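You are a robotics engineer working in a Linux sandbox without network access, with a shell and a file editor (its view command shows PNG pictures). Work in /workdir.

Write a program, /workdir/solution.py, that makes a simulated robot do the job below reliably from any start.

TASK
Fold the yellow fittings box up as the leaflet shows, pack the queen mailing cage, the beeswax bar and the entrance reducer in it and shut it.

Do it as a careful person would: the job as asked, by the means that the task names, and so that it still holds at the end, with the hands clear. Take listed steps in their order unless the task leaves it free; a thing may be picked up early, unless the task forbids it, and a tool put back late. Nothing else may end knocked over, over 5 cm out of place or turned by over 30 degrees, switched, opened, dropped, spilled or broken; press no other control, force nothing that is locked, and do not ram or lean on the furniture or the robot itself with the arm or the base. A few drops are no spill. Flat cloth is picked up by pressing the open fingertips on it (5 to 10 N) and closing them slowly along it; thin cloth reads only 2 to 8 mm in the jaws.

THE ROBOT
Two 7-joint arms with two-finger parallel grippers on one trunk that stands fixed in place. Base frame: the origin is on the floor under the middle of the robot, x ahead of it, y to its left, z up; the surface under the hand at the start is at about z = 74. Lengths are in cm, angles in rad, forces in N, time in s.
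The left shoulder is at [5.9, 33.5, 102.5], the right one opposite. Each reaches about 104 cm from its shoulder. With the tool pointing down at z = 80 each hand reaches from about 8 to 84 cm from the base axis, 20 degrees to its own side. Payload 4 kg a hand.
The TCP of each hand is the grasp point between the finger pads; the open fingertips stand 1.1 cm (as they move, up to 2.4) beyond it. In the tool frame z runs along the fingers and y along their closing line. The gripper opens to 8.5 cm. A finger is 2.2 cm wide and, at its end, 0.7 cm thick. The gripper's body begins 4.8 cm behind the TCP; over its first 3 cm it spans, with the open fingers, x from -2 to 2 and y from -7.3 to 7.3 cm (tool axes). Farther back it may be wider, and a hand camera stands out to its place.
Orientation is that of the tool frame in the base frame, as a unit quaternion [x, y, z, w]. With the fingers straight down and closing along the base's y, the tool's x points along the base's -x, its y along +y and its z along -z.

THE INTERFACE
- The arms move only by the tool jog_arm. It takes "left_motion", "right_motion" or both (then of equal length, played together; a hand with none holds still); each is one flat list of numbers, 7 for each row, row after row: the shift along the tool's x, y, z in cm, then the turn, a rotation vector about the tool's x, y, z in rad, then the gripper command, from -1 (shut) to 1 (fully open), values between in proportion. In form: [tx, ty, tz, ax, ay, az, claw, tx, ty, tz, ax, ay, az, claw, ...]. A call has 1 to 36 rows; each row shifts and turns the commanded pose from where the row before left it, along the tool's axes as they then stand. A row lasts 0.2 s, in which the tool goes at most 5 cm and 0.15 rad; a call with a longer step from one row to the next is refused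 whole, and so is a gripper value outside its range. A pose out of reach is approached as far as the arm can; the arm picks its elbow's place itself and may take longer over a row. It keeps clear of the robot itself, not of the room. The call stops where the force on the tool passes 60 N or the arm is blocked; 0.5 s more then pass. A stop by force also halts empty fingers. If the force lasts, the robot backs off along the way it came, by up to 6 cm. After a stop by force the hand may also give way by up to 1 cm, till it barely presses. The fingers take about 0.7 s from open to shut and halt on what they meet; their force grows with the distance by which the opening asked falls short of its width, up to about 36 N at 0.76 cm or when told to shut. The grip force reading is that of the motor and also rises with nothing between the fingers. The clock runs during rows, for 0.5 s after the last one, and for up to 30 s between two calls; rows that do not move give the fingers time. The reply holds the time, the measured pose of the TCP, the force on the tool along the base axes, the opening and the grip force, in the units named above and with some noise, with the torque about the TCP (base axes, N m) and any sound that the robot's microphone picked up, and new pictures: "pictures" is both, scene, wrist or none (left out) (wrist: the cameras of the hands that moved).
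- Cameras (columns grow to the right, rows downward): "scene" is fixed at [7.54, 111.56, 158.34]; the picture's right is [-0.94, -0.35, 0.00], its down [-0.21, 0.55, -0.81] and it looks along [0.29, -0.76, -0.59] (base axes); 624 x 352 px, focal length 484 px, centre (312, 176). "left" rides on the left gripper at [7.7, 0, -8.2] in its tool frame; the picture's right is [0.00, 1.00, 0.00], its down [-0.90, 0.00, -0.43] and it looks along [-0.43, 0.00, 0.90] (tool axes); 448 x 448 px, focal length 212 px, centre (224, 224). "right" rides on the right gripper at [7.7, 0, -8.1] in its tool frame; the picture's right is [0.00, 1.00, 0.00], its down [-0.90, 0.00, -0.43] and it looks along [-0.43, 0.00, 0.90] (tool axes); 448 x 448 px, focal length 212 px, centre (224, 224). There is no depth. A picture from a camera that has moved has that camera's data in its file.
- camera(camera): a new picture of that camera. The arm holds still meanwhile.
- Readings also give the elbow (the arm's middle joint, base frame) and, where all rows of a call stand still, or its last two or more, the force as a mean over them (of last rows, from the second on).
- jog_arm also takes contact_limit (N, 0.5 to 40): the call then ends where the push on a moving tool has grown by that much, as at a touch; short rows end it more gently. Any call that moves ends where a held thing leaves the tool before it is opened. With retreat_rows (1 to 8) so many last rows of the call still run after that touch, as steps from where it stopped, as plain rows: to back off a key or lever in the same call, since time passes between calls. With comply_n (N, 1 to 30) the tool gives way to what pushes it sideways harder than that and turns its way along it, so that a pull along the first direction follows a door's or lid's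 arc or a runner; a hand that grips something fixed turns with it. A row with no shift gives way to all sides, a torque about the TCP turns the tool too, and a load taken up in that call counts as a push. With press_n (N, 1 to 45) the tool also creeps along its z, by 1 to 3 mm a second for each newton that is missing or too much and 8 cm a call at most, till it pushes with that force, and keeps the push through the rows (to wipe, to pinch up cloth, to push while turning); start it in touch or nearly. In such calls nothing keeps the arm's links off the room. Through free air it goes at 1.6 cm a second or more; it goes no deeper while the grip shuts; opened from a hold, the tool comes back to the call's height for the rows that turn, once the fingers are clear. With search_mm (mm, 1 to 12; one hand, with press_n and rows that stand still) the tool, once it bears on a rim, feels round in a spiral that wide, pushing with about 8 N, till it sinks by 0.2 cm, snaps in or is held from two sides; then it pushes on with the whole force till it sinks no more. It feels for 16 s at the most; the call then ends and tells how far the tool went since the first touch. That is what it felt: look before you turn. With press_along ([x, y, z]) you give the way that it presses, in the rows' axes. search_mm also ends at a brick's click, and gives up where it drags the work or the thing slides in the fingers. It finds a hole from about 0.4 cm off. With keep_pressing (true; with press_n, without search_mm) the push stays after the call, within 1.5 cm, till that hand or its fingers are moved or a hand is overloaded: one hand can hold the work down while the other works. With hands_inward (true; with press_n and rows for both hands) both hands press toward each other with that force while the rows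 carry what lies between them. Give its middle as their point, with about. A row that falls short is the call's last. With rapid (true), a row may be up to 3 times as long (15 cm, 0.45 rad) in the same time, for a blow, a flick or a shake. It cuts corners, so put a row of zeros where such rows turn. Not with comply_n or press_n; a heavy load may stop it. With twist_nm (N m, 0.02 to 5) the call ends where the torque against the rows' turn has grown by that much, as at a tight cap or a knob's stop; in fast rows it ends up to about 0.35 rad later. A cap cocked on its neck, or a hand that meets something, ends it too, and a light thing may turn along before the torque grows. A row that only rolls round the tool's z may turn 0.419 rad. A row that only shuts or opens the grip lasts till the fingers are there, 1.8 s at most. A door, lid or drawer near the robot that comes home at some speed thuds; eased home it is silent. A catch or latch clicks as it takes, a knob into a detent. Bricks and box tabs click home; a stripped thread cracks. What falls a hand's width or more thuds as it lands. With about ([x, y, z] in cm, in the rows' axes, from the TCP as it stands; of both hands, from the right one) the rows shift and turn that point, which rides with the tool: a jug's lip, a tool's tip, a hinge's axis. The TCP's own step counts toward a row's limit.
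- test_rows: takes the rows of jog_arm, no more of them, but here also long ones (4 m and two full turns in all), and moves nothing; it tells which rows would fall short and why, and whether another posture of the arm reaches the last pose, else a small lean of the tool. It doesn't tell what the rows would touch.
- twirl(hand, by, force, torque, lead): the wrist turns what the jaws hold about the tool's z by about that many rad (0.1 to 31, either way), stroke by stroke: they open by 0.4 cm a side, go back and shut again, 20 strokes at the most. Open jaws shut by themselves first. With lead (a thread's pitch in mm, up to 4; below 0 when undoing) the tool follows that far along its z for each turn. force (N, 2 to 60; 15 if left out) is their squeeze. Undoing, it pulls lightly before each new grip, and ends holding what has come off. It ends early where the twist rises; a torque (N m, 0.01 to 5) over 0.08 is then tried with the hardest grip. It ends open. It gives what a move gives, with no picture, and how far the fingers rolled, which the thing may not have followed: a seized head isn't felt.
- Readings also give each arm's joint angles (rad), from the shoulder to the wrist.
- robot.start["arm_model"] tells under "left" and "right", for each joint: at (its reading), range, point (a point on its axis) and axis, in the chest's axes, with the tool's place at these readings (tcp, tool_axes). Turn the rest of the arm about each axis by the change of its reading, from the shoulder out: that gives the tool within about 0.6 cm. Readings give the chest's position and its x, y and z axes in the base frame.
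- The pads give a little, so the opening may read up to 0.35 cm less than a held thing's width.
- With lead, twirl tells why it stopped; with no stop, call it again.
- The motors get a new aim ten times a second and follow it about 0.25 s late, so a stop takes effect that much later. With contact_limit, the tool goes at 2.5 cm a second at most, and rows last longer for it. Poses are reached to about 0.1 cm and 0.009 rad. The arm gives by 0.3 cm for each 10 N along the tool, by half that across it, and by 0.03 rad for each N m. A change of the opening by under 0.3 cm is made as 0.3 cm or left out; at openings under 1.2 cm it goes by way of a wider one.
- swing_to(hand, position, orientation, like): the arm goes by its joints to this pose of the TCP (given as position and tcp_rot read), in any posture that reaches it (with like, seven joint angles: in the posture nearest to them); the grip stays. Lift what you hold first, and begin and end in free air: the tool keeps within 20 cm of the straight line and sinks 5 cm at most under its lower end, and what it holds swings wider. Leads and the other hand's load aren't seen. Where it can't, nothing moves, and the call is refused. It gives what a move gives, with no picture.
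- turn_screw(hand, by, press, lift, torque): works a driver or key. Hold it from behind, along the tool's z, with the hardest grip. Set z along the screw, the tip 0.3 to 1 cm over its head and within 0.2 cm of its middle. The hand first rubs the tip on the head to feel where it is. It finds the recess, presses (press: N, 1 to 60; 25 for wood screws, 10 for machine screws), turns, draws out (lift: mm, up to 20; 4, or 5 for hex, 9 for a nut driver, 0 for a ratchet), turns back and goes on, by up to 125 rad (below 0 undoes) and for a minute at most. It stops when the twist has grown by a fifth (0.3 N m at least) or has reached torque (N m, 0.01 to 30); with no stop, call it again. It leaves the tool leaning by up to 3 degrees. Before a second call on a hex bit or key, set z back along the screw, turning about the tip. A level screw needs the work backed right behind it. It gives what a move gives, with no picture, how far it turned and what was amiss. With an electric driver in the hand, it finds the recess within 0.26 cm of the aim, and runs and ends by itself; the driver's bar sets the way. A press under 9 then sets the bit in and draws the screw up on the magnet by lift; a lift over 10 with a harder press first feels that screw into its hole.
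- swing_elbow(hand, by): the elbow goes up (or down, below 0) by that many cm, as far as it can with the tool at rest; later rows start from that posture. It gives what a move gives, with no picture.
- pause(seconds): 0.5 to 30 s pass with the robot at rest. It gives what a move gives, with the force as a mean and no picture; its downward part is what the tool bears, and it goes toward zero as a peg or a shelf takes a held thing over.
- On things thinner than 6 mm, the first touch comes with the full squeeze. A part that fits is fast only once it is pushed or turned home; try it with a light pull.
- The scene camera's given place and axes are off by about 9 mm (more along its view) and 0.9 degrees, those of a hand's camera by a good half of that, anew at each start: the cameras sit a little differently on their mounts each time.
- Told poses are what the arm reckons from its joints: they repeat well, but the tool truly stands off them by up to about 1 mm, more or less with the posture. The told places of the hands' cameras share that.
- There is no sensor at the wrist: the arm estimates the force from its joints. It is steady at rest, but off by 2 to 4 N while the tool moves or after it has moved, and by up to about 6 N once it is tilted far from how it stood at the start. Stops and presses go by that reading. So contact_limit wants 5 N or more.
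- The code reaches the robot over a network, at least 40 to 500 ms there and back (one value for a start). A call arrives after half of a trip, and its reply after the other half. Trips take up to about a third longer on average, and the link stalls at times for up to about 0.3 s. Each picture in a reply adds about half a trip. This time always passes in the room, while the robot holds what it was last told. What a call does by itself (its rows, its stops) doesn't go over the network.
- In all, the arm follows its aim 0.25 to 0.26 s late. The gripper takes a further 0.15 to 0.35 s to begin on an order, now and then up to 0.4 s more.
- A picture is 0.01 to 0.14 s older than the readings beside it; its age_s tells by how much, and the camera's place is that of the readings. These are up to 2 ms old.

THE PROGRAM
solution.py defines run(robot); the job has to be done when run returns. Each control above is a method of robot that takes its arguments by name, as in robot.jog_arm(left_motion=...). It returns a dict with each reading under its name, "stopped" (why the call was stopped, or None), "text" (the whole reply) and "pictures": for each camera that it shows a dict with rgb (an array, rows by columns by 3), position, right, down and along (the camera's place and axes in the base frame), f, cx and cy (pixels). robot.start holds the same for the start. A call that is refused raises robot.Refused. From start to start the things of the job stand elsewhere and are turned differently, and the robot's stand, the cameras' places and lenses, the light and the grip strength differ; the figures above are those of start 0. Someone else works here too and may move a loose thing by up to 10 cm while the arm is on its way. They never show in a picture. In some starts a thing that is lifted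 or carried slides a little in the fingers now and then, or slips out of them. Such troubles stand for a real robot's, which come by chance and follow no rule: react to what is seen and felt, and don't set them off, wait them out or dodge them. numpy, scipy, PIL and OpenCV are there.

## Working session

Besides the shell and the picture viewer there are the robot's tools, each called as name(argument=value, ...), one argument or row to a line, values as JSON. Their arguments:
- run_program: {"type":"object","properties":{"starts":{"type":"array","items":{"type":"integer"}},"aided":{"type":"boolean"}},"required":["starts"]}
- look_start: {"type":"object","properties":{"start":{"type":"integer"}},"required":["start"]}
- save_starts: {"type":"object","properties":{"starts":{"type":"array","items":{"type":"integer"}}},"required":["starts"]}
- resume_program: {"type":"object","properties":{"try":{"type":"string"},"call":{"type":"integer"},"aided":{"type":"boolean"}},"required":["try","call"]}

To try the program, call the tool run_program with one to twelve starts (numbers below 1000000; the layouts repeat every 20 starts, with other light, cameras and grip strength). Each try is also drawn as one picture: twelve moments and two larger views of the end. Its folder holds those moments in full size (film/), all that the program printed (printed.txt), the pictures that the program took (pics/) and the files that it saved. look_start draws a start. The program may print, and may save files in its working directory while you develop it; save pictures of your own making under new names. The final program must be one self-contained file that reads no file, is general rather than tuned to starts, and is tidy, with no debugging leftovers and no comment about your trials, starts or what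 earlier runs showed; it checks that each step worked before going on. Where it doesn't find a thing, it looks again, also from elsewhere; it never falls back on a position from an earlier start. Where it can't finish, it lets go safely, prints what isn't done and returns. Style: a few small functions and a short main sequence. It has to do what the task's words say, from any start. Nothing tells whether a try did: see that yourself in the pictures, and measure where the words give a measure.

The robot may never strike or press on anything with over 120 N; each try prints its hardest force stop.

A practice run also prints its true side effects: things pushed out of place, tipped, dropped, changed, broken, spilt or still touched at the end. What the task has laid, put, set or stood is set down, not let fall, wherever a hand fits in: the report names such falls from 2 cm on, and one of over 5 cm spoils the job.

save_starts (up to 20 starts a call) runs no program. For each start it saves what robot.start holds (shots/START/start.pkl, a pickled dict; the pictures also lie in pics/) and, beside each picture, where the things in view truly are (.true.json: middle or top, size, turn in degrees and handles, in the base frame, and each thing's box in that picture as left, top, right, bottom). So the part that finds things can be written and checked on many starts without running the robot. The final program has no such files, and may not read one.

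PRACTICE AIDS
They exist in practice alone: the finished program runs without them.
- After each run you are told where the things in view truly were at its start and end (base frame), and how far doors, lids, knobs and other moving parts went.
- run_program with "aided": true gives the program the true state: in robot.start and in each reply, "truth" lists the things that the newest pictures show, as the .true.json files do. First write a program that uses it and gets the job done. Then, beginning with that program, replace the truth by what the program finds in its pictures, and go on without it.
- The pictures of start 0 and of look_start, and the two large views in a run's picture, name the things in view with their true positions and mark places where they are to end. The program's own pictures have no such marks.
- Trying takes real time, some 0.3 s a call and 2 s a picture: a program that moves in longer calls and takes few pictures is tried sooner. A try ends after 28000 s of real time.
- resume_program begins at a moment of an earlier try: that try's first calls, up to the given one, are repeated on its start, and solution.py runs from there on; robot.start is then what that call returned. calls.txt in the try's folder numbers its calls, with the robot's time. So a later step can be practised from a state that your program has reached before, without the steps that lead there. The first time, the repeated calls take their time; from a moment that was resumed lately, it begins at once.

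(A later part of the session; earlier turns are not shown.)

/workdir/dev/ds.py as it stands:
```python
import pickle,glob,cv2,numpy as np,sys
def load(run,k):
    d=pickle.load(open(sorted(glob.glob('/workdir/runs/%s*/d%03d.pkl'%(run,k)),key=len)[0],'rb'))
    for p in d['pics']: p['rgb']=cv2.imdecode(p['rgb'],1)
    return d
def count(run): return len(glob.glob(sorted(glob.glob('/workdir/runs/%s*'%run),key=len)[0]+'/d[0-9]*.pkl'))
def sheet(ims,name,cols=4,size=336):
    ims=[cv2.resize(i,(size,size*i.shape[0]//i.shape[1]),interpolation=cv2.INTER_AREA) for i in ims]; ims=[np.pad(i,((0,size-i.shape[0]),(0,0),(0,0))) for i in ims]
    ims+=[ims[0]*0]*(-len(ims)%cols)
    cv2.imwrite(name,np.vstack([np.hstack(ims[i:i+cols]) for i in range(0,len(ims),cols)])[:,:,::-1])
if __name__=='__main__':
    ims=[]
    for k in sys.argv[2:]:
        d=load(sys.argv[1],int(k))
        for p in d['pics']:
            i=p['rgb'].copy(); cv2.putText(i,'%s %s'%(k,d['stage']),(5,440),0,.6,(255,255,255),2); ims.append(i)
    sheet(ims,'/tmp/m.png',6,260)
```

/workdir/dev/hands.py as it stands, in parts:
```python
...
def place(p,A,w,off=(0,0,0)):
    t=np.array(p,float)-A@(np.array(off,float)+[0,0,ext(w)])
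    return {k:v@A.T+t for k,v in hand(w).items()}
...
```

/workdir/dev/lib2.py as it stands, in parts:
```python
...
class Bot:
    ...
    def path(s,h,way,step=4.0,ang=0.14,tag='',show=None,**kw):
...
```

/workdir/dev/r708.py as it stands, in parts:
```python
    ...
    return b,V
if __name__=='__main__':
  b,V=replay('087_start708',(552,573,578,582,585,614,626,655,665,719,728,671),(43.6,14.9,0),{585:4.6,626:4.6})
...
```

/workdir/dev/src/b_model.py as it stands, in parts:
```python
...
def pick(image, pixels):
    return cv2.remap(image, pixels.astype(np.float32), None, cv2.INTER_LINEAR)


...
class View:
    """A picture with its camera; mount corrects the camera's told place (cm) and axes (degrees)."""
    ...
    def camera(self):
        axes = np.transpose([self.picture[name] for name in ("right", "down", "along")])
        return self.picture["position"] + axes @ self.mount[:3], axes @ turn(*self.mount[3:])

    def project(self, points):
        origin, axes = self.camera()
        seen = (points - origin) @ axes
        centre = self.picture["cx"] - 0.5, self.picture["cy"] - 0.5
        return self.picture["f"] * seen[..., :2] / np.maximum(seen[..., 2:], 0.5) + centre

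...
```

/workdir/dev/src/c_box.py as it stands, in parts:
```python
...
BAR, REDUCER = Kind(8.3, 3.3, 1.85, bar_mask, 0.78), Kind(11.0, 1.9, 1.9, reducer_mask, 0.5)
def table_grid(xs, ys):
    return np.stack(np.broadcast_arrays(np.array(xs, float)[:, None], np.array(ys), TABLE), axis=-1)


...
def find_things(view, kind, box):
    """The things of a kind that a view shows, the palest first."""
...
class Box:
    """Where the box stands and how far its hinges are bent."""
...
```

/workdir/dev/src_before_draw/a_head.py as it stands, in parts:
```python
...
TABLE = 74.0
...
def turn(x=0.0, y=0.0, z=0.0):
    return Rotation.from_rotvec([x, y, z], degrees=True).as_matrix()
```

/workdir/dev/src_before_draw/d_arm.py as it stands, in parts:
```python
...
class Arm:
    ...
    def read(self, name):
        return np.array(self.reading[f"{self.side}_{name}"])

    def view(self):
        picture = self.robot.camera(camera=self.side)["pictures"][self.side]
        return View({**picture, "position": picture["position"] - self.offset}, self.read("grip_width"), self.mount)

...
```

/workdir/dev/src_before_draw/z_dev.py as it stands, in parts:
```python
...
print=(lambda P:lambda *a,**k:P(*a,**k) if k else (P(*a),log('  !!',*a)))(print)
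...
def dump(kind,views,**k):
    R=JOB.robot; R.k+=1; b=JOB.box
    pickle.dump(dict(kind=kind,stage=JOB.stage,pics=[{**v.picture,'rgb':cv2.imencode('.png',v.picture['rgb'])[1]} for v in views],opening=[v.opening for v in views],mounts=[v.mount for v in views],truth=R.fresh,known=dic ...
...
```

View /tmp/m.png

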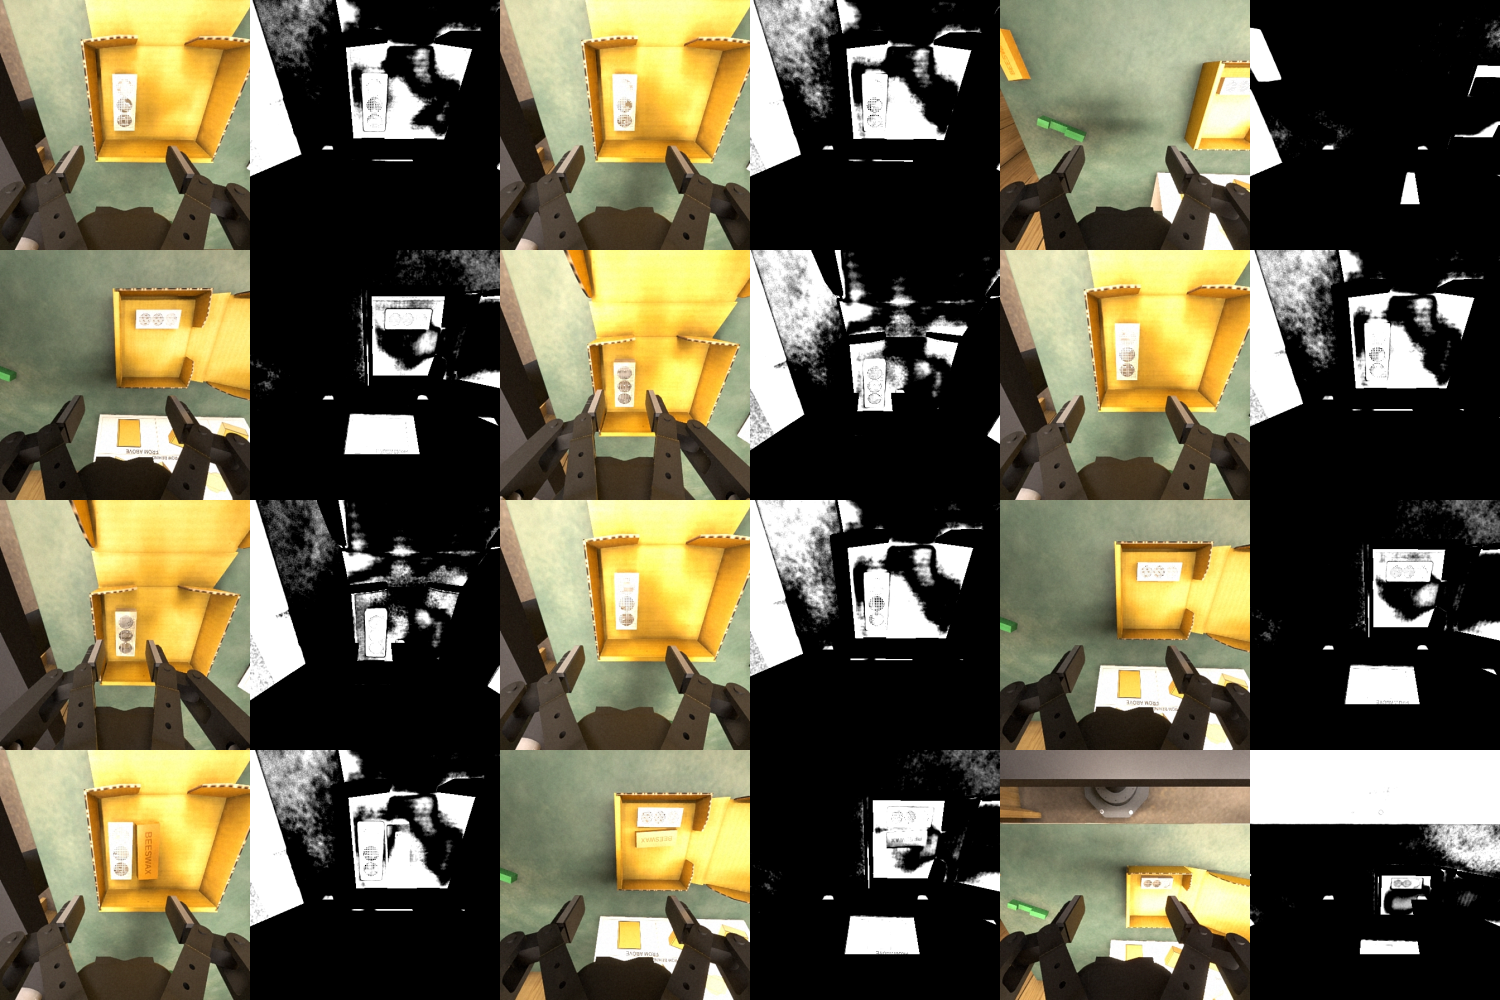

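```bash
cd /workdir && cat dev/src/z_dev.py | head -120
```

```text
import pickle, time, sys, traceback
np.set_printoptions(precision=2, suppress=True, linewidth=200)
def log(*a):
    with open('log.txt','a') as f: print(*a,file=f)
print=(lambda P:lambda *a,**k:P(*a,**k) if k else (P(*a),log('  !!',*a)))(print)
TRUE={'left side':'near side','right side':'far side','left front ear':'near front ear','right front ear':'far front ear','left back ear':'near back ear','right back ear':'far back ear','front wall':'front wall','wall top':'wall top','inner wall':'inner wall','back wall':'back wall','lid':'lid','lid flap':'flap','left lid wing':'near wing','right lid wing':'far wing'}
def short(n): return ''.join(w[0] for w in n.split()).upper() if ' ' in n else n.upper()[:3]
def true_state(truths):
    T={}
    for t in truths: T[t['name'].replace('yellow fittings box','').strip() or 'box']=t
    A=[];B=[]
    for n,q in (('box',(0,0)),('back wall',(0,7.65)),('front wall',(0,-7.65)),('left side',(-8.65,0)),('right side',(8.65,0))):
        if n in T: A.append(q); B.append(T[n]['centre' if n=='box' else 'pivot'][:2])
    place=None
    if len(A)>2:
        A=np.array(A,float);B=np.array(B); a=A-A.mean(0); c=B-B.mean(0); yaw=np.degrees(np.arctan2((a[:,0]*c[:,1]-a[:,1]*c[:,0]).sum(),(a*c).sum()))
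        place=np.array([*(B.mean(0)-turn(z=yaw)[:2,:2]@A.mean(0)),yaw])
    return place,{TRUE[n]:T[n]['now'] for n in T if n in TRUE},T
class Spy:
    def __init__(s,robot): s._r=robot; s.start=robot.start; s.Refused=robot.Refused; s.n=0; s.truth={}; s.fresh=[]; s.elbow=99; s.t=0; s.k=0
    def __getattr__(s,name):
        def call(**k):
            verbose=VERBOSE and VERBOSE[0] in JOB.stage
            if verbose and name=='jog_arm': k['pictures']='both'
            r=getattr(s._r,name)(**k); s.n+=1; s.t=r.get('time_s',s.t); box=JOB.box
            for t in r.get('truth') or []:
                o=s.truth.get(t['name'])
                if o and t['name'][:3] not in ('yel','que','bee','ent') and np.linalg.norm(np.subtract(o['centre'],t['centre']))>.09: log('   %d NUDGE'%s.n,t['name'],np.subtract(t['centre'],o['centre']),'since',o['n'])
                t['n']=s.n; s.truth[t['name']]=t; s.fresh.append(t)
            if name=='jog_arm' and box.place is not None:
                h='left' if 'left_motion' in k else 'right'; Q=Rotation.from_quat(r[h+'_tcp_rot']).as_matrix(); B=turn(z=box.place[2])
                tip=B.T@(r[h+'_position']+Q[:,2]*finger_length(r[h+'_grip_width'])-[*box.place[:2],74])
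                line='%d %s %s tip %s F %s w %.2f %s'%(s.n,sys._getframe(2).f_code.co_name,h[0],tip,np.round(B.T@r[h+'_force']),r[h+'_grip_width'],'touch' if r['stopped'] else '')
                if verbose:
                    p,a,_=true_state(r.get('truth') or []); log('     ',line,'' if p is None else B[:2,:2].T@(p-box.place)[:2],' '.join('%s=%.0f'%(short(n),v) for n,v in a.items() if n in VERBOSE))
                with open('moves.txt','a') as f: print(line,r[h+'_elbow'],r[h+'_joint angles'],file=f)
                s.elbow=min(s.elbow,r['right_elbow'][1]+38)
                if r['stopped'] and 'as was asked' not in r['stopped'] and 'held thing' not in r['stopped']: log('   %d STOP'%s.n,r['stopped'][:200])
                if 'heard' in r['text']: log('   %d'%s.n,re.search('heard.*',r['text'])[0])
            return r
        return call
def wrap(owner,name):
    def deco(f):
        old=owner[name] if isinstance(owner,dict) else getattr(owner,name); new=lambda *a,**k:f(old,*a,**k)
        owner.__setitem__(name,new) if isinstance(owner,dict) else setattr(owner,name,new)
    return deco
def dump(kind,views,**k):
    R=JOB.robot; R.k+=1; b=JOB.box
    pickle.dump(dict(kind=kind,stage=JOB.stage,pics=[{**v.picture,'rgb':cv2.imencode('.png',v.picture['rgb'])[1]} for v in views],opening=[v.opening for v in views],mounts=[v.mount for v in views],truth=R.fresh,known=dict(R.truth),place=b.place,angles=dict(b.angles),flat=b.flat,n=R.n,**k),open('d%03d.pkl'%R.k,'wb'))
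@wrap(View,'__init__')
def _(old,s,p,o,*a): old(s,p,o,*a); s.opening=o
@wrap(Box,'settle')
def _(old,s,*a,**k): q=old(s,*a,**k); s.q=q if len(a)>1 else max(q,getattr(s,'q',0)); return q
@wrap(Box,'find')
def _(old,s,views): q=old(s,views); log('   wide search',s.place,'q %.2f'%q); return q
@wrap(Box,'follow')
def _(old,s,views):
    R=JOB.robot; dump('look',views); was=s.place; s.q=0
    try: old(s,views)
    finally:
        P=true_state(R.fresh)[0]; e=np.zeros(3) if P is None or s.flat=='lid' else s.place-P; JOB.err.append(e)
        if (abs(e)>[.3,.3,.8]).any() or s.q<.5: log('  %d look%d'%(R.n,R.k),s.place,'moved',s.place-was,'err',e,'q %.2f'%s.q)
@wrap(Job,'look')
def _(old,s): s.robot.fresh=[]; old(s)
@wrap(Box,'measure')
def _(old,s,views,*panels):
    R=JOB.robot; r=old(s,views,*panels); A=true_state(R.fresh)[1]
    JOB.line+=' '+','.join('%s=%.0f'%(short(p),s.angles[p])+('/%.0f'%A[p] if p in A else '') for p in panels)+'(%d q%.2f)'%(R.k,s.q); return r
@wrap(globals(),'find_things')
def _(old,view,kind,box):
    ts=old(view,kind,box); K=JOB.robot.truth
    if not hasattr(view,'dumped'): dump('find',[view]); view.dumped=JOB.robot.k
    JOB.line+=' %d:'%view.dumped
    for t in ts:
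        e,n=min([(np.hypot(*(t.place[:2]-K[n]['centre'][:2])),n) for n in K if n[:3] in ('que','bee','ent')] or [(99,'?')])
        JOB.line+=n[0]+('%.1f'%e if e<1 else '!%.0f,%.0f'%tuple(t.place[:2]))
    return ts
@wrap(globals(),'drag')
def _(old,job,poses): JOB.line+=' '+str(np.round(job.box.place-job.work_place,1)); old(job,poses)
@wrap(globals(),'fit')
def _(old,views,*a):
    x=old(views,*a)
    if len(views)>2: dump('survey',views); P=true_state(JOB.robot.fresh)[0]; log('   calib',x[:3],'err',None if P is None else x[:3]-P,x[3:],[round(float(f/e),2) for e,f in (agreement([v],a[0](x)) for v in views)])
    return x
def run(robot):
    global JOB
    job=JOB=Job(Spy(robot)); R=job.robot; job.err=[np.zeros(3)]; job.stage=''; on=FIRST is None
    if not on:
        st=pickle.loads(STATE); job.box.place,job.box.angles,job.left.mount,job.right.mount,job.work_place,job.filled,job.right.offset=st; job.right.aim=job.right.measured()
    for name,tries,step,*details in STEPS:
        on|=FIRST is not None and FIRST in name
        if not on: continue
        pickle.dump((job.box.place,job.box.angles,job.left.mount,job.right.mount,job.work_place,job.filled,job.right.offset),open('state_%d.pk'%R.n,'wb'))
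        def traced(j,*d):
            j.line=''; j.stage=name; n=R.n; r='TROUBLE'; R.elbow=99
            try: r=step(j,*d); return r
            finally: log('%d %s:%s%s%s'%(n,name[:22],j.line,'' if r is not False and r!='TROUBLE' and r else ' => %s'%r,' ELBOW %.0f'%R.elbow if R.elbow<-3 else ''))
        traced.__name__=step.__name__; job.stage=name
        if 'HOOK' in globals(): HOOK(job,name)
        if not job.carry_out(tries,traced,*details): job.let_go(); log('FAILED',name); break
        if step is survey: log('   work',job.work_place,job.right.offset)
        if LAST and LAST in name: break
    else: log('DONE')
    log('t %.0f'%R.t,'rms',np.sqrt(np.mean(np.square(job.err),0)))
```

```bash
cd /workdir && dev/mk3 && cat > dev/mkset.py <<'E'
exec(open('/workdir/dev/v2.py').read())
import os
def inf(p,place): return (np.array(p[:2])-place[:2])@turn(z=place[2])[:2,:2]
S=[]
for r in sorted(glob.glob('/workdir/runs/0[5-9]*')):
    for f in sorted(glob.glob(r+'/d[0-9]*.pkl')):
        d=pickle.load(open(f,'rb'))
        if d['kind']!='find' or 'mounts' not in d: continue
        T={n[0]:dict(c=np.array(t['centre']),turn=t.get('turn_deg',t.get('turn')),fresh=t['n']==d['n'],uv=inf(t['centre'],d['place'])) for n,t in d['known'].items() if n[:3] in('que','bee','ent')}
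        S.append(dict(id=os.path.basename(r)+':%d'%int(f[-7:-4]),pic=d['pics'][0],opening=d['opening'][0],mount=d['mounts'][0],place=d['place'],angles=d['angles'],T=T,stage=d['stage']))
pickle.dump(S,open('/workdir/dev/set.pkl','wb'))
print(len(S),sum('pack' in s['stage'] for s in S),sum(any(t['fresh'] and abs(t['uv']).max()<8 for n,t in s['T'].items() if n!='e') for s in S if 'pack' in s['stage']))
print(d['known']['beeswax bar'])
E
python3 dev/mkset.py
```

```text
Traceback (most recent call last):
  File "/workdir/dev/mkset.py", line 9, in <module>
    T={n[0]:dict(c=np.array(t['centre']),turn=t.get('turn_deg',t.get('turn')),fresh=t['n']==d['n'],uv=inf(t['centre'],d['place'])) for n,t in d['known'].items() if n[:3] in('que','bee','ent')}
                                                                                    ~^^^^^
KeyError: 'n'
```

run_program(
  starts=[708],
  aided=true,
)

```text
start 708: the program ran to its end; ended at 1132 s after 563 calls; force stops 0; side effects: none; picture: runs/088_start708/film.png
truly, at the start (base frame, cm): yellow fittings box middle [42.4, 7.5, 74.1], turned 27.0 degrees; queen mailing cage middle [48.3, -14.5, 75.0], turned -174.0 degrees; yellow fittings box inside top [42.3, 7.7, 74.3], turned 27.0 degrees; beeswax bar middle [34.0, -30.7, 74.9], turned -173.0 degrees; entrance reducer middle [49.4, -23.6, 74.9], turned 65.0 degrees; yellow fittings box right side middle [52.2, 12.5, 74.1], turned to 0.0 degrees (shut 90.0, open 0.0); yellow fittings box front wall middle [46.9, -1.5, 74.1], turned to -0.0 degrees (shut 90.0, open 0.0); yellow fittings box wall top middle [48.2, -3.9, 74.1], turned to -0.0 degrees (shut 90.0, open 0.0); yellow fittings box back wall middle [37.8, 16.5, 74.1], turned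 to -0.0 degrees (shut 90.0, open 0.0); yellow fittings box right front ear middle [56.9, 3.4, 74.1], turned to -0.0 degrees (shut 90.0, open 0.0); yellow fittings box left side middle [32.5, 2.5, 74.1], turned to 0.0 degrees (shut 90.0, open 0.0); yellow fittings box inner wall middle [49.4, -6.3, 74.1], turned to 0.0 degrees (shut 90.0, open 0.0); yellow fittings box right back ear middle [47.7, 21.4, 74.1], turned to 0.0 degrees (shut 90.0, open 0.0); yellow fittings box left front ear middle [37.2, -6.6, 74.1], turned to -0.0 degrees (shut 90.0, open 0.0); yellow fittings box left back ear middle [28.0, 11.4, 74.1], turned to 0.0 degrees (shut 90.0, open 0.0); yellow fittings box lid middle [33.5, 25.0, 74.1], turned to -0.0 degrees (shut 90.0, open 0.0)
truly, at the end (base frame, cm): yellow fittings box inside top [44.1, 15.2, 74.3], turned -1.0 degrees; yellow fittings box wall top middle [44.0, 7.7, 79.0], turned to 89.7 degrees (shut 90.0, open 0.0); yellow fittings box front wall middle [44.0, 7.4, 76.6], turned to 89.4 degrees (shut 90.0, open 0.0); yellow fittings box lid flap middle [44.0, 8.5, 76.5], turned to 85.2 degrees (shut 90.0, open 0.0); yellow fittings box lid middle [44.1, 15.7, 78.7], turned to 94.5 degrees (shut 90.0, open 0.0); yellow fittings box back wall middle [44.1, 22.8, 76.6], turned to 87.5 degrees (shut 90.0, open 0.0); yellow fittings box right side middle [52.7, 14.9, 76.6], turned to 89.5 degrees (shut 90.0, open 0.0); yellow fittings box left lid wing middle [35.8, 15.6, 76.9], turned to 88.3 degrees (shut 90.0, open 0.0); yellow fittings box left side middle [35.4, 15.1, 76.6], turned to 89.5 degrees (shut 90.0, open 0.0); fittings box leaflet middle [74.3, 22.2, 87.3], turned -92.0 degrees; slotted separator middle [49.0, 73.5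, 78.7], turned -90.0 degrees; follower board middle [54.0, 73.5, 81.7], turned -90.0 degrees; board rack middle [51.5, 73.5, 76.1], turned -90.0 degrees
truly, parts that move: yellow fittings box right side turns from 90 (shut) to 0 (open) degrees: 0 at the start, 0 to 159.6 on the way, 89.5 at the end; yellow fittings box front wall turns from 90 (shut) to 0 (open) degrees: -0 at the start, -0 to 92.6 on the way, 89.4 at the end; yellow fittings box wall top turns from 90 (shut) to 0 (open) degrees: -0 at the start, -0 to 93.7 on the way, 89.7 at the end; yellow fittings box back wall turns from 90 (shut) to 0 (open) degrees: -0 at the start, -1.8 to 90.5 on the way, 87.5 at the end; yellow fittings box right front ear turns from 90 (shut) to 0 (open) degrees: -0 at the start, -72.8 to 107.1 on the way, 89.6 at the end; yellow fittings box left side turns from 90 (shut) to 0 (open) degrees: 0 at the start, 0 to 157.3 on the way, 89.5 at the end; yellow fittings box inner wall turns from 90 (shut) to 0 (open) degrees: 0 at the start, 0 to 120.2 on the way, 89.5 at the end; yellow fittings box right back ear turns from 90 (shut) to 0 (open) degrees: 0 at the start, -72.8 to 90 on the way, 89.4 at the end
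```

```bash
cd /workdir && cp dev/final_v5.py solution.py; tail -8 runs/088_start708/log.txt | cut -c1-200; sed -i "s/fresh=t\['n'\]==d\['n'\]/fresh=t.get('n',d['n'])==d['n']/" dev/mkset.py && python3 dev/mkset.py
```

```text
  460 look53 [44.37 15.05  0.46] moved [ 0.38 -0.02  0.9 ] err [0.39 0.08 0.66] q 0.59
455 press the front wall h:
465 pack the queen mailing: 54:q0.1b0.4 55:q0.2 57:
488 pack the beeswax bar: 58:b0.4 59:b0.3 61:
513 pack the entrance redu: 62:e0.2 63:e0.2 65:e0.2
534 shut the lid: BW=26,LID=10/7(67 q0.61) BW=86/88,LID=95/94(68 q0.92) NW=82(68 q0.92) FW=62/88(68 q0.93)
DONE
t 1132 rms [0.06 0.16 0.17]
1669 1252 834
{'name': 'beeswax bar', 'centre': [48.5, 15.0, 75.2], 'size': [8.4, 3.4, 1.8], 'yaw': -91.0, 'tilt': 0, 'foot_top_z': [74.3, 76.1], 'n': 563}
```

```bash
cd /workdir && sed -i "s/turn=t.get('turn_deg',t.get('turn'))/turn=t['yaw'],tilt=t.get('tilt',0),z=t.get('foot_top_z')/" dev/mkset.py && python3 dev/mkset.py >/dev/null && cat > dev/ev.py <<'E'
exec(open('/workdir/dev/v2.py').read())
import os,sys
from multiprocessing import Pool
cv2.setNumThreads(1)
exec(open('/workdir/dev/r708.py').read().split("if __name__")[0].split('\n',1)[1])
def inf(p,place): return (np.array(p[:2])-place[:2])@turn(z=place[2])[:2,:2]
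SET=[s for s in pickle.load(open('/workdir/dev/set.pkl','rb')) if 'pack' in s['stage']]
def get(s,gain=1):
    b=Box(); b.place,b.angles=s['place'],dict(s['angles'])
    rgb=cv2.imdecode(s['pic']['rgb'],1)
    if gain!=1: rgb=np.uint8(np.clip(rgb*float(gain),0,255))
    return b,View({**s['pic'],'rgb':rgb},s['opening'],s['mount'])
def visible(v,b,t):
    """share of the top face's outline that is in the clear picture and not behind a wall"""
    ring=np.array([(x,y,0) for x in (-4,-2,0,2,4) for y in (-1.6,1.6)])@turn(z=t['turn']).T+[*t['c'][:2],t['z'][1] if t['z'] else 76.1]
    ok=pick(v.clear,v.project(ring)[None])[0]>.9
    o=v.camera()[0]; rim=ring+(o-ring)*((79-ring[:,2])/(o[2]-ring[:,2]))[:,None]
    uv=(rim[:,:2]-b.place[:2])@turn(z=b.place[2])[:2,:2]
    return np.mean(ok&(abs(uv[:,0])<8.5)&(uv[:,1]>-7))
def inbox(s): return {n:t for n,t in s['T'].items() if t['fresh'] and abs(t['uv']).max()<8 and n!='e'}
E
cat > dev/ev0.py <<'E'
exec(open('/workdir/dev/ev.py').read())
n=0;close=0;odd=[]
for s in SET:
    if not inbox(s): continue
    b,v=get(s)
    for k,t in inbox(s).items():
        if visible(v,b,t)>.85:
            n+=1; c=v.camera()[0][2]<96; close+=c
            if abs(abs(t['uv'][0])-4.6)>1 or abs(t['uv'][1])>1.5 or t['z'] and t['z'][1]>76.5: odd.append((s['id'],k,t['uv'].round(1).tolist(),t['turn'],t['tilt'],t['z']))
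print(n,close,len(odd)); 
seen=set()
for o in odd:
    if str(o[1:]) not in seen: print(o)
    seen.add(str(o[1:]))
E
python3 dev/ev0.py
```

```text
464 330 101
('070_start212:9', 'q', [-5.0, -2.0], 90.0, 0, [74.3, 76.2])
('070_start212:15', 'q', [-5.2, -2.0], 89.0, 0, [74.3, 76.2])
('070_start212:21', 'q', [-5.1, -2.0], 87.0, 0, [74.3, 76.2])
('070_start212:24', 'q', [-4.4, -2.0], 82.0, 0, [74.3, 76.2])
('070_start212:27', 'q', [-5.1, -2.1], 81.0, 0, [74.3, 76.2])
('070_start212:30', 'q', [-4.5, -1.9], 77.0, 0, [74.3, 76.2])
('071_start212:5', 'q', [-1.9, -1.0], 92.0, 0, [74.3, 76.2])
('071_start212:9', 'q', [-2.3, -2.1], 90.0, 0, [74.3, 76.2])
('071_start212:17', 'b', [2.4, -0.2], 90.0, 0, [74.3, 76.1])
('071_start212:21', 'b', [2.4, -0.3], 88.0, 0, [74.3, 76.1])
('072_start424:60', 'q', [-2.4, 0.3], -91.0, 0, [74.3, 76.2])
('072_start424:68', 'b', [2.2, 0.2], -91.0, 0, [74.3, 76.1])
('072_start425:71', 'b', [2.8, -2.4], -90.0, 0, [74.3, 76.1])
('072_start425:99', 'b', [2.8, -2.5], -90.0, 0, [74.3, 76.1])
('072_start426:74', 'b', [2.3, -0.8], -91.0, 0, [74.3, 76.1])
('072_start427:72', 'b', [2.4, -0.1], 90.0, 0, [74.3, 76.1])
('072_start429:65', 'q', [-2.4, -0.2], -89.0, 0, [74.3, 76.2])
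('072_start429:74', 'b', [2.4, 0.2], -90.0, 0, [74.3, 76.1])
```

```bash
cd /workdir && cat > dev/tray.py <<'E'
PAR=dict(sig=1.0,floor=12,wide=3,log=0)
def edge_lines(view):
    """Which way the picture's edges run, as doubled angles; soft and faint ones count for little."""
    rgb=cv2.GaussianBlur(view.rgb,(0,0),PAR['sig'])
    slope=cv2.Sobel(rgb,-1,1,0)/8+1j*cv2.Sobel(rgb,-1,0,1)/8
    doubled=(slope**2).sum(axis=2); power=(abs(slope)**2).sum(axis=2)
    level=cv2.GaussianBlur(power,(0,0),PAR['wide'])+PAR['floor']
    f=doubled/level
    f=f/np.maximum(abs(f),1e-6)*np.clip(abs(f)/PAR.get('sat',1),0,1)
    return f
def tray_candidates(view,kind,box,n=3):
    f=edge_lines(view); f2=np.dstack([f.real,f.imag]).astype(np.float32)*view.clear[...,None]
    centre=np.array([*box.place[:2],TABLE]); out=[]
    grid=table_grid(*np.add.outer(box.place[:2],np.arange(-7,7.01,PAR.get('step',.25)))).reshape(-1,1,3)
    S=[];keys=[]
    for across,up in {(kind.width,kind.height),(kind.height,kind.width)}:
        t=np.linspace(-.4,.4,6); h=np.full(6,.5); t2=np.linspace(-.3,.3,3); h2=np.full(3,.5)
        pts=np.vstack([np.c_[t,h],np.c_[t,-h],np.c_[h2,t2],np.c_[-h2,t2]])*[kind.length,across]
        pts=np.c_[pts,np.full(len(pts),up+.3)]
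        for heading in np.arange(0,180,6)+box.place[2]:
            R=turn(z=heading); c=centre+[0,0,up]
            d=[complex(*(view.project(c+R[:,k])-view.project(c))) for k in (0,1)]
            d=[-(x/abs(x))**2 for x in d]
            px=view.project(grid+pts@R.T); val=pick(f2,px)
            L=val[:,:12]@np.array([d[0].real,d[0].imag],np.float32); W=val[:,12:]@np.array([d[1].real,d[1].imag],np.float32)
            sides=np.c_[L[:,:6].mean(1),L[:,6:].mean(1),W[:,:3].mean(1),W[:,3:].mean(1)]
            S.append(PAR.get('m',.5)*sides.min(1)+(1-PAR.get('m',.5))*sides.mean(1)); keys.append((heading,up))
    S=np.array(S)
    for _ in range(n):
        i,j=np.unravel_index(S.argmax(),S.shape); out.append((float(S[i,j]),np.array([*grid[j,0,:2],keys[i][0]]),keys[i][1]))
        q=abs((grid[:,0,:2]-grid[j,0,:2])@turn(z=keys[i][0])[:2,:2]); S[:,(q[:,0]<6)&(q[:,1]<2.4)]=-9
    return out
E
cat > dev/ev1.py <<'E'
exec(open('/workdir/dev/ev.py').read()); exec(open('/workdir/dev/tray.py').read())
def sees(s):
    b,v=get(s); p=v.project(np.array([*b.place[:2],74.])); return (p>30).all() and (p<418).all() and cv2.erode(v.clear,np.ones((9,9)))[int(p[1]),int(p[0])]>0
if not os.path.exists('/workdir/dev/sub.pkl'):
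    ids=[i for i,s in enumerate(SET) if sees(s)]; import collections
    by=collections.defaultdict(list)
    for i in ids: by[SET[i]['id'].split(':')[0]].append(i)
    rng=np.random.default_rng(0); sub=[]
    for r,l in by.items(): sub+=list(rng.permutation(l)[:8 if r.endswith(('424','425','426','427','429','708')) or r[:3] in('070','071') else 3])
    pickle.dump(sorted(sub),open('/workdir/dev/sub.pkl','wb'))
SUB=pickle.load(open('/workdir/dev/sub.pkl','rb'))
def one(a):
    i,gain,mode,par=a; s=SET[i]; b,v=get(s,gain); PAR.update(par)
    T={n:t for n,t in s['T'].items() if n!='e'}; want=[n for n,t in inbox(s).items() if visible(v,b,t)>.85]
    if mode=='old': C=[(1.,t.place,0) for t in find_things(v,BAR,b)]
    else: C=tray_candidates(v,BAR,b)
    res=[]
    for sc,p,up in C:
        if abs(inf(p,b.place)).max()>8: continue
        e,n=min([(np.hypot(*(p[:2]-t['c'][:2])),n) for n,t in s['T'].items()] or [(99,'?')])
        res.append((sc,e,n,inf(p,b.place).round(1).tolist(),p[2]))
    return s['id'],want,res,v.camera()[0][2]<96
def report(R,ths):
    for th in ths:
        hit={'q':[0,0],'b':[0,0]}; false=0; es=[]
        for id,want,res,close in R:
            for n in want:
                ok=[e for sc,e,m,*_ in res if sc>th and m==n and e<1]; hit[n][0]+=bool(ok); hit[n][1]+=1; es+=ok
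            false+=sum(sc>th and (e>=1 or m=='e') for sc,e,m,*_ in res)
        print('  th',th,hit,'false',false,'of',len(R),'err %.2f'%np.mean(es),flush=True)
if __name__=='__main__':
    with Pool(2) as p:
        for gain in (1,1.3):
            t=time.time(); R=p.map(one,[(i,gain,sys.argv[1],eval(sys.argv[2]) if len(sys.argv)>2 else {}) for i in SUB]); print(sys.argv[1],gain,'%.0fs'%(time.time()-t))
            report(R,[0] if sys.argv[1]=='old' else [.3,.4,.5,.6,.7]); pickle.dump(R,open('/tmp/R_%s_%s.pkl'%(sys.argv[1],gain),'wb'))
E
export OMP_NUM_THREADS=1 OPENBLAS_NUM_THREADS=1; python3 dev/ev1.py old; python3 dev/ev1.py new
```

```text
old 1 42s
  th 0 {'q': [81, 98], 'b': [24, 72]} false 8 of 170 err 0.26
old 1.3 43s
  th 0 {'q': [52, 98], 'b': [12, 72]} false 14 of 170 err 0.27
new 1 15s
  th 0.3 {'q': [96, 98], 'b': [54, 72]} false 219 of 170 err 0.23
  th 0.4 {'q': [96, 98], 'b': [50, 72]} false 58 of 170 err 0.22
  th 0.5 {'q': [93, 98], 'b': [31, 72]} false 12 of 170 err 0.19
  th 0.6 {'q': [87, 98], 'b': [14, 72]} false 4 of 170 err 0.16
  th 0.7 {'q': [77, 98], 'b': [6, 72]} false 0 of 170 err 0.14
new 1.3 15s
  th 0.3 {'q': [97, 98], 'b': [51, 72]} false 244 of 170 err 0.22
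  th 0.4 {'q': [97, 98], 'b': [49, 72]} false 64 of 170 err 0.21
  th 0.5 {'q': [95, 98], 'b': [28, 72]} false 14 of 170 err 0.17
  th 0.6 {'q': [90, 98], 'b': [15, 72]} false 5 of 170 err 0.15
  th 0.7 {'q': [82, 98], 'b': [7, 72]} false 0 of 170 err 0.15
```

```bash
cd /workdir && cat > dev/ev2.py <<'E'
exec(open('/workdir/dev/ev1.py').read().split("if __name__=='__main__':\n    with")[0])
if len(sys.argv)>2: PAR.update(eval(sys.argv[2]))
R=pickle.load(open('/tmp/R_new_1.pkl','rb')); L=[]
for i,(id,want,res,close) in zip(SUB,R):
    if sys.argv[1]=='false':
        L+=[(-sc,i,(uv,h)) for sc,e,m,uv,h in res if e>=1 or m=='e']
    elif sys.argv[1] in want: L.append((max([sc for sc,e,m,*_ in res if m==sys.argv[1] and e<1] or [0]),i,None))
L.sort(key=lambda x:x[0]); ims=[]
for sc,i,c in (L[:12] if sys.argv[1]!='b' else L[:48:4]):
    s=SET[i]; b,v=get(s); f=edge_lines(v)
    hsv=np.uint8(np.dstack([(np.angle(f)%(2*np.pi))*90/np.pi,f.real*0+255,255*abs(f)]))
    px=v.project(np.array([[*(b.place[:2]+[x,y]),z] for x in(-9,9) for y in(-8,8) for z in (74,79)])); lo=np.clip(px.min(0),0,447).astype(int); n=int(np.clip(px.max(0)-lo,40,447).max())
    rgb=v.picture['rgb'].copy()
    if c: 
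        P=np.array([[x,y,0] for x,y in((4.15,1.65),(4.15,-1.65),(-4.15,-1.65),(-4.15,1.65))])@turn(z=c[1]).T+[*(b.place[:2]+turn(z=b.place[2])[:2,:2]@c[0]),76.1]
        cv2.polylines(rgb,[np.int32(v.project(P))],True,(0,0,255))
    for im in (rgb,cv2.cvtColor(hsv,cv2.COLOR_HSV2RGB)):
        im=np.pad(im,((0,448),(0,448),(0,0)))[lo[1]:lo[1]+n,lo[0]:lo[0]+n]; im=cv2.resize(im,(240,240)); cv2.putText(im,'%s %.2f'%(s['id'][:3]+s['id'][9:],sc),(2,12),0,.45,(255,255,255),1); ims.append(im)
sheet(ims,'/tmp/m.png',6,240)
E
python3 dev/ev2.py b
```

```text
(no output)
```

View /tmp/m.png

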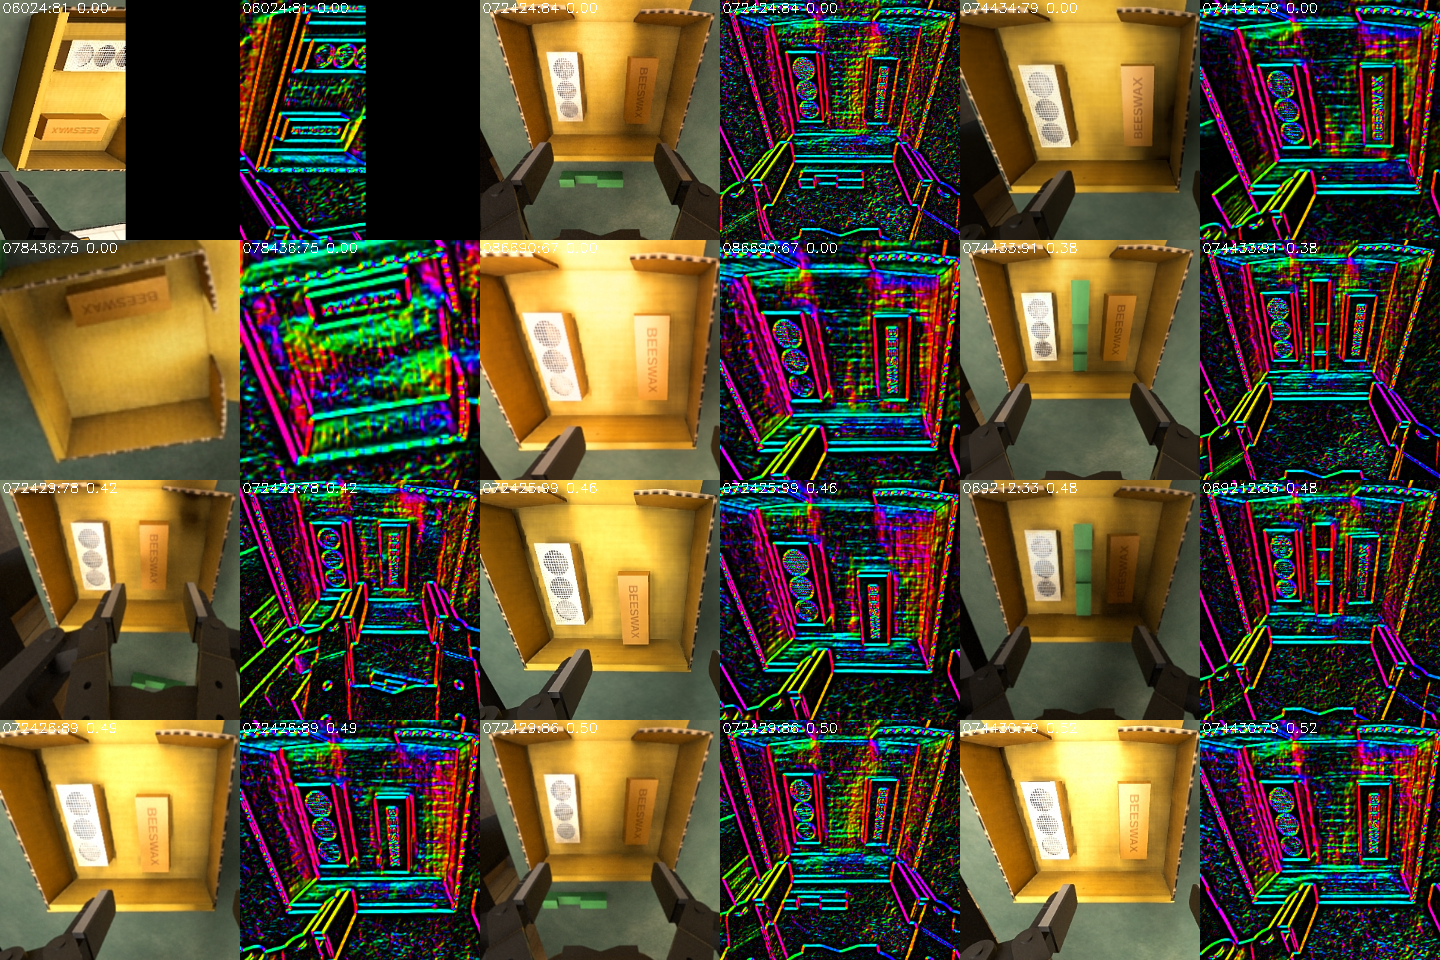

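```bash
cd /workdir && python3 - <<'E'
import json,glob
for t in json.load(open(glob.glob('/workdir/shots/3/pics/*right.true.json')[0])):
    if isinstance(t,dict) and t['name'][:3] in('que','bee','ent'): print(t)
E
cat > dev/tray.py <<'E'
PAR=dict(sig=1.0,floor=12,wide=3,dil=3,m=.5,step=.3,hs=6,ins=0,sat=1,size=(8.3,3.3,1.85),chroma=0,pw=0)
def edge_lines(view):
    """Which way the picture's edges run, as doubled angles; soft and faint ones count for little."""
    rgb=cv2.GaussianBlur(view.rgb,(0,0),PAR['sig'])
    if PAR['pw']: rgb=np.float32(160*np.log(rgb+PAR['pw']))
    if PAR['chroma']: rgb=np.dstack([rgb,PAR['chroma']*(rgb[...,0]-rgb[...,1])])
    slope=cv2.Sobel(rgb,-1,1,0)/8+1j*cv2.Sobel(rgb,-1,0,1)/8
    doubled=(slope**2).sum(axis=2); power=(abs(slope)**2).sum(axis=2)
    level=cv2.GaussianBlur(power,(0,0),PAR['wide'])+PAR['floor']
    f=doubled/level
    return f/np.maximum(abs(f),PAR['sat'])*view.clear
def tray_candidates(view,kind,box,n=3):
    f=edge_lines(view); length,width,height=PAR['size']
    centre=np.array([*box.place[:2],TABLE]); out=[]
    grid=table_grid(*np.add.outer(box.place[:2],np.arange(-7,7.01,PAR['step']))).reshape(-1,1,3)
    S=[];keys=[]; K=np.ones((PAR['dil'],)*2)
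    for heading in np.arange(0,180,PAR['hs'])+box.place[2]:
        R=turn(z=heading); c=centre+[0,0,2]
        d=[complex(*(view.project(c+R[:,k])-view.project(c))) for k in (0,1)]
        resp=[cv2.dilate(np.float32(-(f*np.conj(x/abs(x))**2).real),K) for x in d]
        for across,up in {(width,height),(height,width)}:
            t=np.linspace(-.4,.4,6); h=np.full(6,.5); t2=np.linspace(-.3,.3,3); h2=np.full(3,.5)
            sides=[]
            for k,pts in ((0,np.c_[t,h]),(0,np.c_[t,-h]),(1,np.c_[h2,t2]),(1,np.c_[-h2,t2])):
                pts=np.c_[pts*[length,across],np.full(len(pts),up+.3)]
                sides.append(pick(resp[k],view.project(grid+pts@R.T)).mean(1))
            S.append(PAR['m']*np.min(sides,0)+(1-PAR['m'])*np.mean(sides,0)); keys.append((heading,up))
    S=np.array(S)
    for _ in range(n):
        i,j=np.unravel_index(S.argmax(),S.shape); out.append((float(S[i,j]),np.array([*grid[j,0,:2],keys[i][0]]),keys[i][1]))
        q=abs((grid[:,0,:2]-grid[j,0,:2])@turn(z=keys[i][0])[:2,:2]); S[:,(q[:,0]<6)&(q[:,1]<2.4)]=-9
    return out
E
cat > dev/ev3.py <<'E'
exec(open('/workdir/dev/ev1.py').read().split("if __name__=='__main__':\n    with")[0])
BASE=dict(PAR)
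def summary(R):
    F=sorted([sc for id,want,res,c in R for sc,e,m,*_ in res if e>=1 or m=='e'])[::-1]; out=''
    for k in (2,8,25):
        th=F[k]; out+=' | f%d th%.2f '%(k,th)+' '.join('%s%d'%(n,sum(any(sc>th and m==n and e<1 for sc,e,m,*_ in res) for id,want,res,c in R if n in want)) for n in 'qb')
    return out
if __name__=='__main__':
    with Pool(2) as p:
        for a in sys.argv[1:]:
            R=p.map(one,[(i,1,'new',{**BASE,**eval('dict(%s)'%a)}) for i in SUB]); print('%-40s'%a,summary(R),flush=True); pickle.dump(R,open('/tmp/R_new_1.pkl','wb'))
E
export OMP_NUM_THREADS=1 OPENBLAS_NUM_THREADS=1; python3 dev/ev3.py dil=1 dil=3 dil=3,sig=1.5,floor=5 dil=3,chroma=2 dil=3,pw=20 dil=3,m=1 dil=3,floor=30 dil=3,wide=5 dil=3,wide=2 "dil=3,size=(8.1,3.1,1.85)"
```

```text
dil=1                                     | f2 th0.61 q70 b13 | f8 th0.52 q81 b20 | f25 th0.45 q88 b34
dil=3                                     | f2 th0.84 q94 b22 | f8 th0.77 q95 b36 | f25 th0.65 q95 b55
dil=3,sig=1.5,floor=5                     | f2 th0.83 q94 b24 | f8 th0.77 q95 b44 | f25 th0.67 q95 b54
dil=3,chroma=2                            | f2 th0.79 q94 b42 | f8 th0.75 q95 b49 | f25 th0.69 q95 b56
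dil=3,pw=20                               | f2 th0.84 q94 b30 | f8 th0.77 q94 b47 | f25 th0.70 q95 b55
dil=3,m=1                                 | f2 th0.81 q92 b18 | f8 th0.70 q94 b34 | f25 th0.61 q95 b49
dil=3,floor=30                            | f2 th0.81 q94 b21 | f8 th0.75 q95 b33 | f25 th0.60 q95 b52
dil=3,wide=5                              | f2 th0.79 q94 b33 | f8 th0.75 q95 b41 | f25 th0.62 q95 b58
dil=3,wide=2                              | f2 th0.86 q89 b21 | f8 th0.78 q94 b38 | f25 th0.68 q95 b51
dil=3,size=(8.1,3.1,1.85)                 | f2 th0.82 q80 b52 | f8 th0.77 q88 b59 | f25 th0.66 q93 b67
```

```bash
cd /workdir && cat > dev/ev4.py <<'E'
exec(open('/workdir/dev/ev1.py').read().split("if __name__=='__main__':\n    with")[0])
PAR.update(chroma=2,wide=5)
out={'q':[],'b':[]}
for i in SUB:
    s=SET[i]; b,v=get(s)
    if v.camera()[0][2]>96: continue
    f=edge_lines(v)
    for n,t in inbox(s).items():
        if visible(v,b,t)<.99: continue
        R=turn(z=t['turn']); c=np.array([*t['c'][:2],76.15]); r=[]
        for k,half,span in ((0,1.6,3.2),(1,4.1,1)):
            d=complex(*(v.project(c+R[:,k])-v.project(c))); resp=np.float32(-(f*np.conj(d/abs(d))**2).real)
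            offs=np.arange(-.5,.51,.04); e=[]
            for sg in (1,-1):
                P=c+np.linspace(-span,span,9)[None,:,None]*R[:,k]+(sg*(half+offs))[:,None,None]*R[:,1-k]
                e.append(half+offs[cv2.GaussianBlur(pick(resp,v.project(P)).mean(1),(0,0),1.5).ravel().argmax()])
            r.append(sum(e))
        out[n].append(r)
for n in out: print(n,len(out[n]),np.percentile(out[n],[10,50,90],axis=0).T)
E
python3 dev/ev4.py
```

```text
q 81 [[3.24 3.24 3.28]
 [8.2  8.24 8.28]]
b 44 [[2.96 3.   3.04]
 [7.88 7.94 8.03]]
```

```bash
cd /workdir && python3 - <<'E'
s=open('dev/tray.py').read()
s=s.replace("for across,up in {(width,height),(height,width)}:","for length,across,up in PAR['shapes']:").replace("PAR=dict(","PAR=dict(shapes=((8.25,3.25,1.9),(7.95,3,1.8),(8.25,1.85,3.3)),").replace("wide=3","wide=5").replace("chroma=0","chroma=2")
open('dev/tray.py','w').write(s)
E
export OMP_NUM_THREADS=1 OPENBLAS_NUM_THREADS=1; python3 dev/ev3.py dil=1 dil=2 chroma=3 chroma=0,pw=20 pw=20 m=0 m=.8 floor=25 wide=8 sig=1.4,floor=8 hs=4,step=.2,dil=2 sat=1.5 sat=.7 dil=3; python3 dev/ev2.py false
```

```text
dil=1                                     | f2 th0.52 q92 b67 | f8 th0.48 q93 b70 | f25 th0.44 q96 b71
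dil=2                                     | f2 th0.65 q94 b69 | f8 th0.61 q95 b69 | f25 th0.56 q95 b71
chroma=3                                  | f2 th0.78 q94 b68 | f8 th0.72 q95 b70 | f25 th0.68 q95 b70
chroma=0,pw=20                            | f2 th0.76 q95 b65 | f8 th0.73 q95 b68 | f25 th0.65 q95 b70
pw=20                                     | f2 th0.74 q95 b69 | f8 th0.71 q95 b71 | f25 th0.66 q95 b71
m=0                                       | f2 th0.83 q95 b69 | f8 th0.81 q95 b70 | f25 th0.77 q96 b70
m=.8                                      | f2 th0.72 q94 b68 | f8 th0.67 q95 b70 | f25 th0.61 q95 b71
floor=25                                  | f2 th0.74 q95 b69 | f8 th0.68 q95 b71 | f25 th0.60 q95 b71
wide=8                                    | f2 th0.75 q95 b69 | f8 th0.69 q95 b70 | f25 th0.62 q95 b70
sig=1.4,floor=8                           | f2 th0.74 q95 b68 | f8 th0.69 q95 b71 | f25 th0.64 q95 b71
hs=4,step=.2,dil=2                        | f2 th0.69 q95 b70 | f8 th0.63 q95 b71 | f25 th0.59 q95 b71
sat=1.5                                   | f2 th0.71 q95 b68 | f8 th0.64 q95 b69 | f25 th0.56 q96 b70
sat=.7                                    | f2 th0.78 q94 b70 | f8 th0.76 q95 b70 | f25 th0.73 q95 b71
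dil=3                                     | f2 th0.75 q95 b69 | f8 th0.72 q95 b71 | f25 th0.65 q95 b71
```

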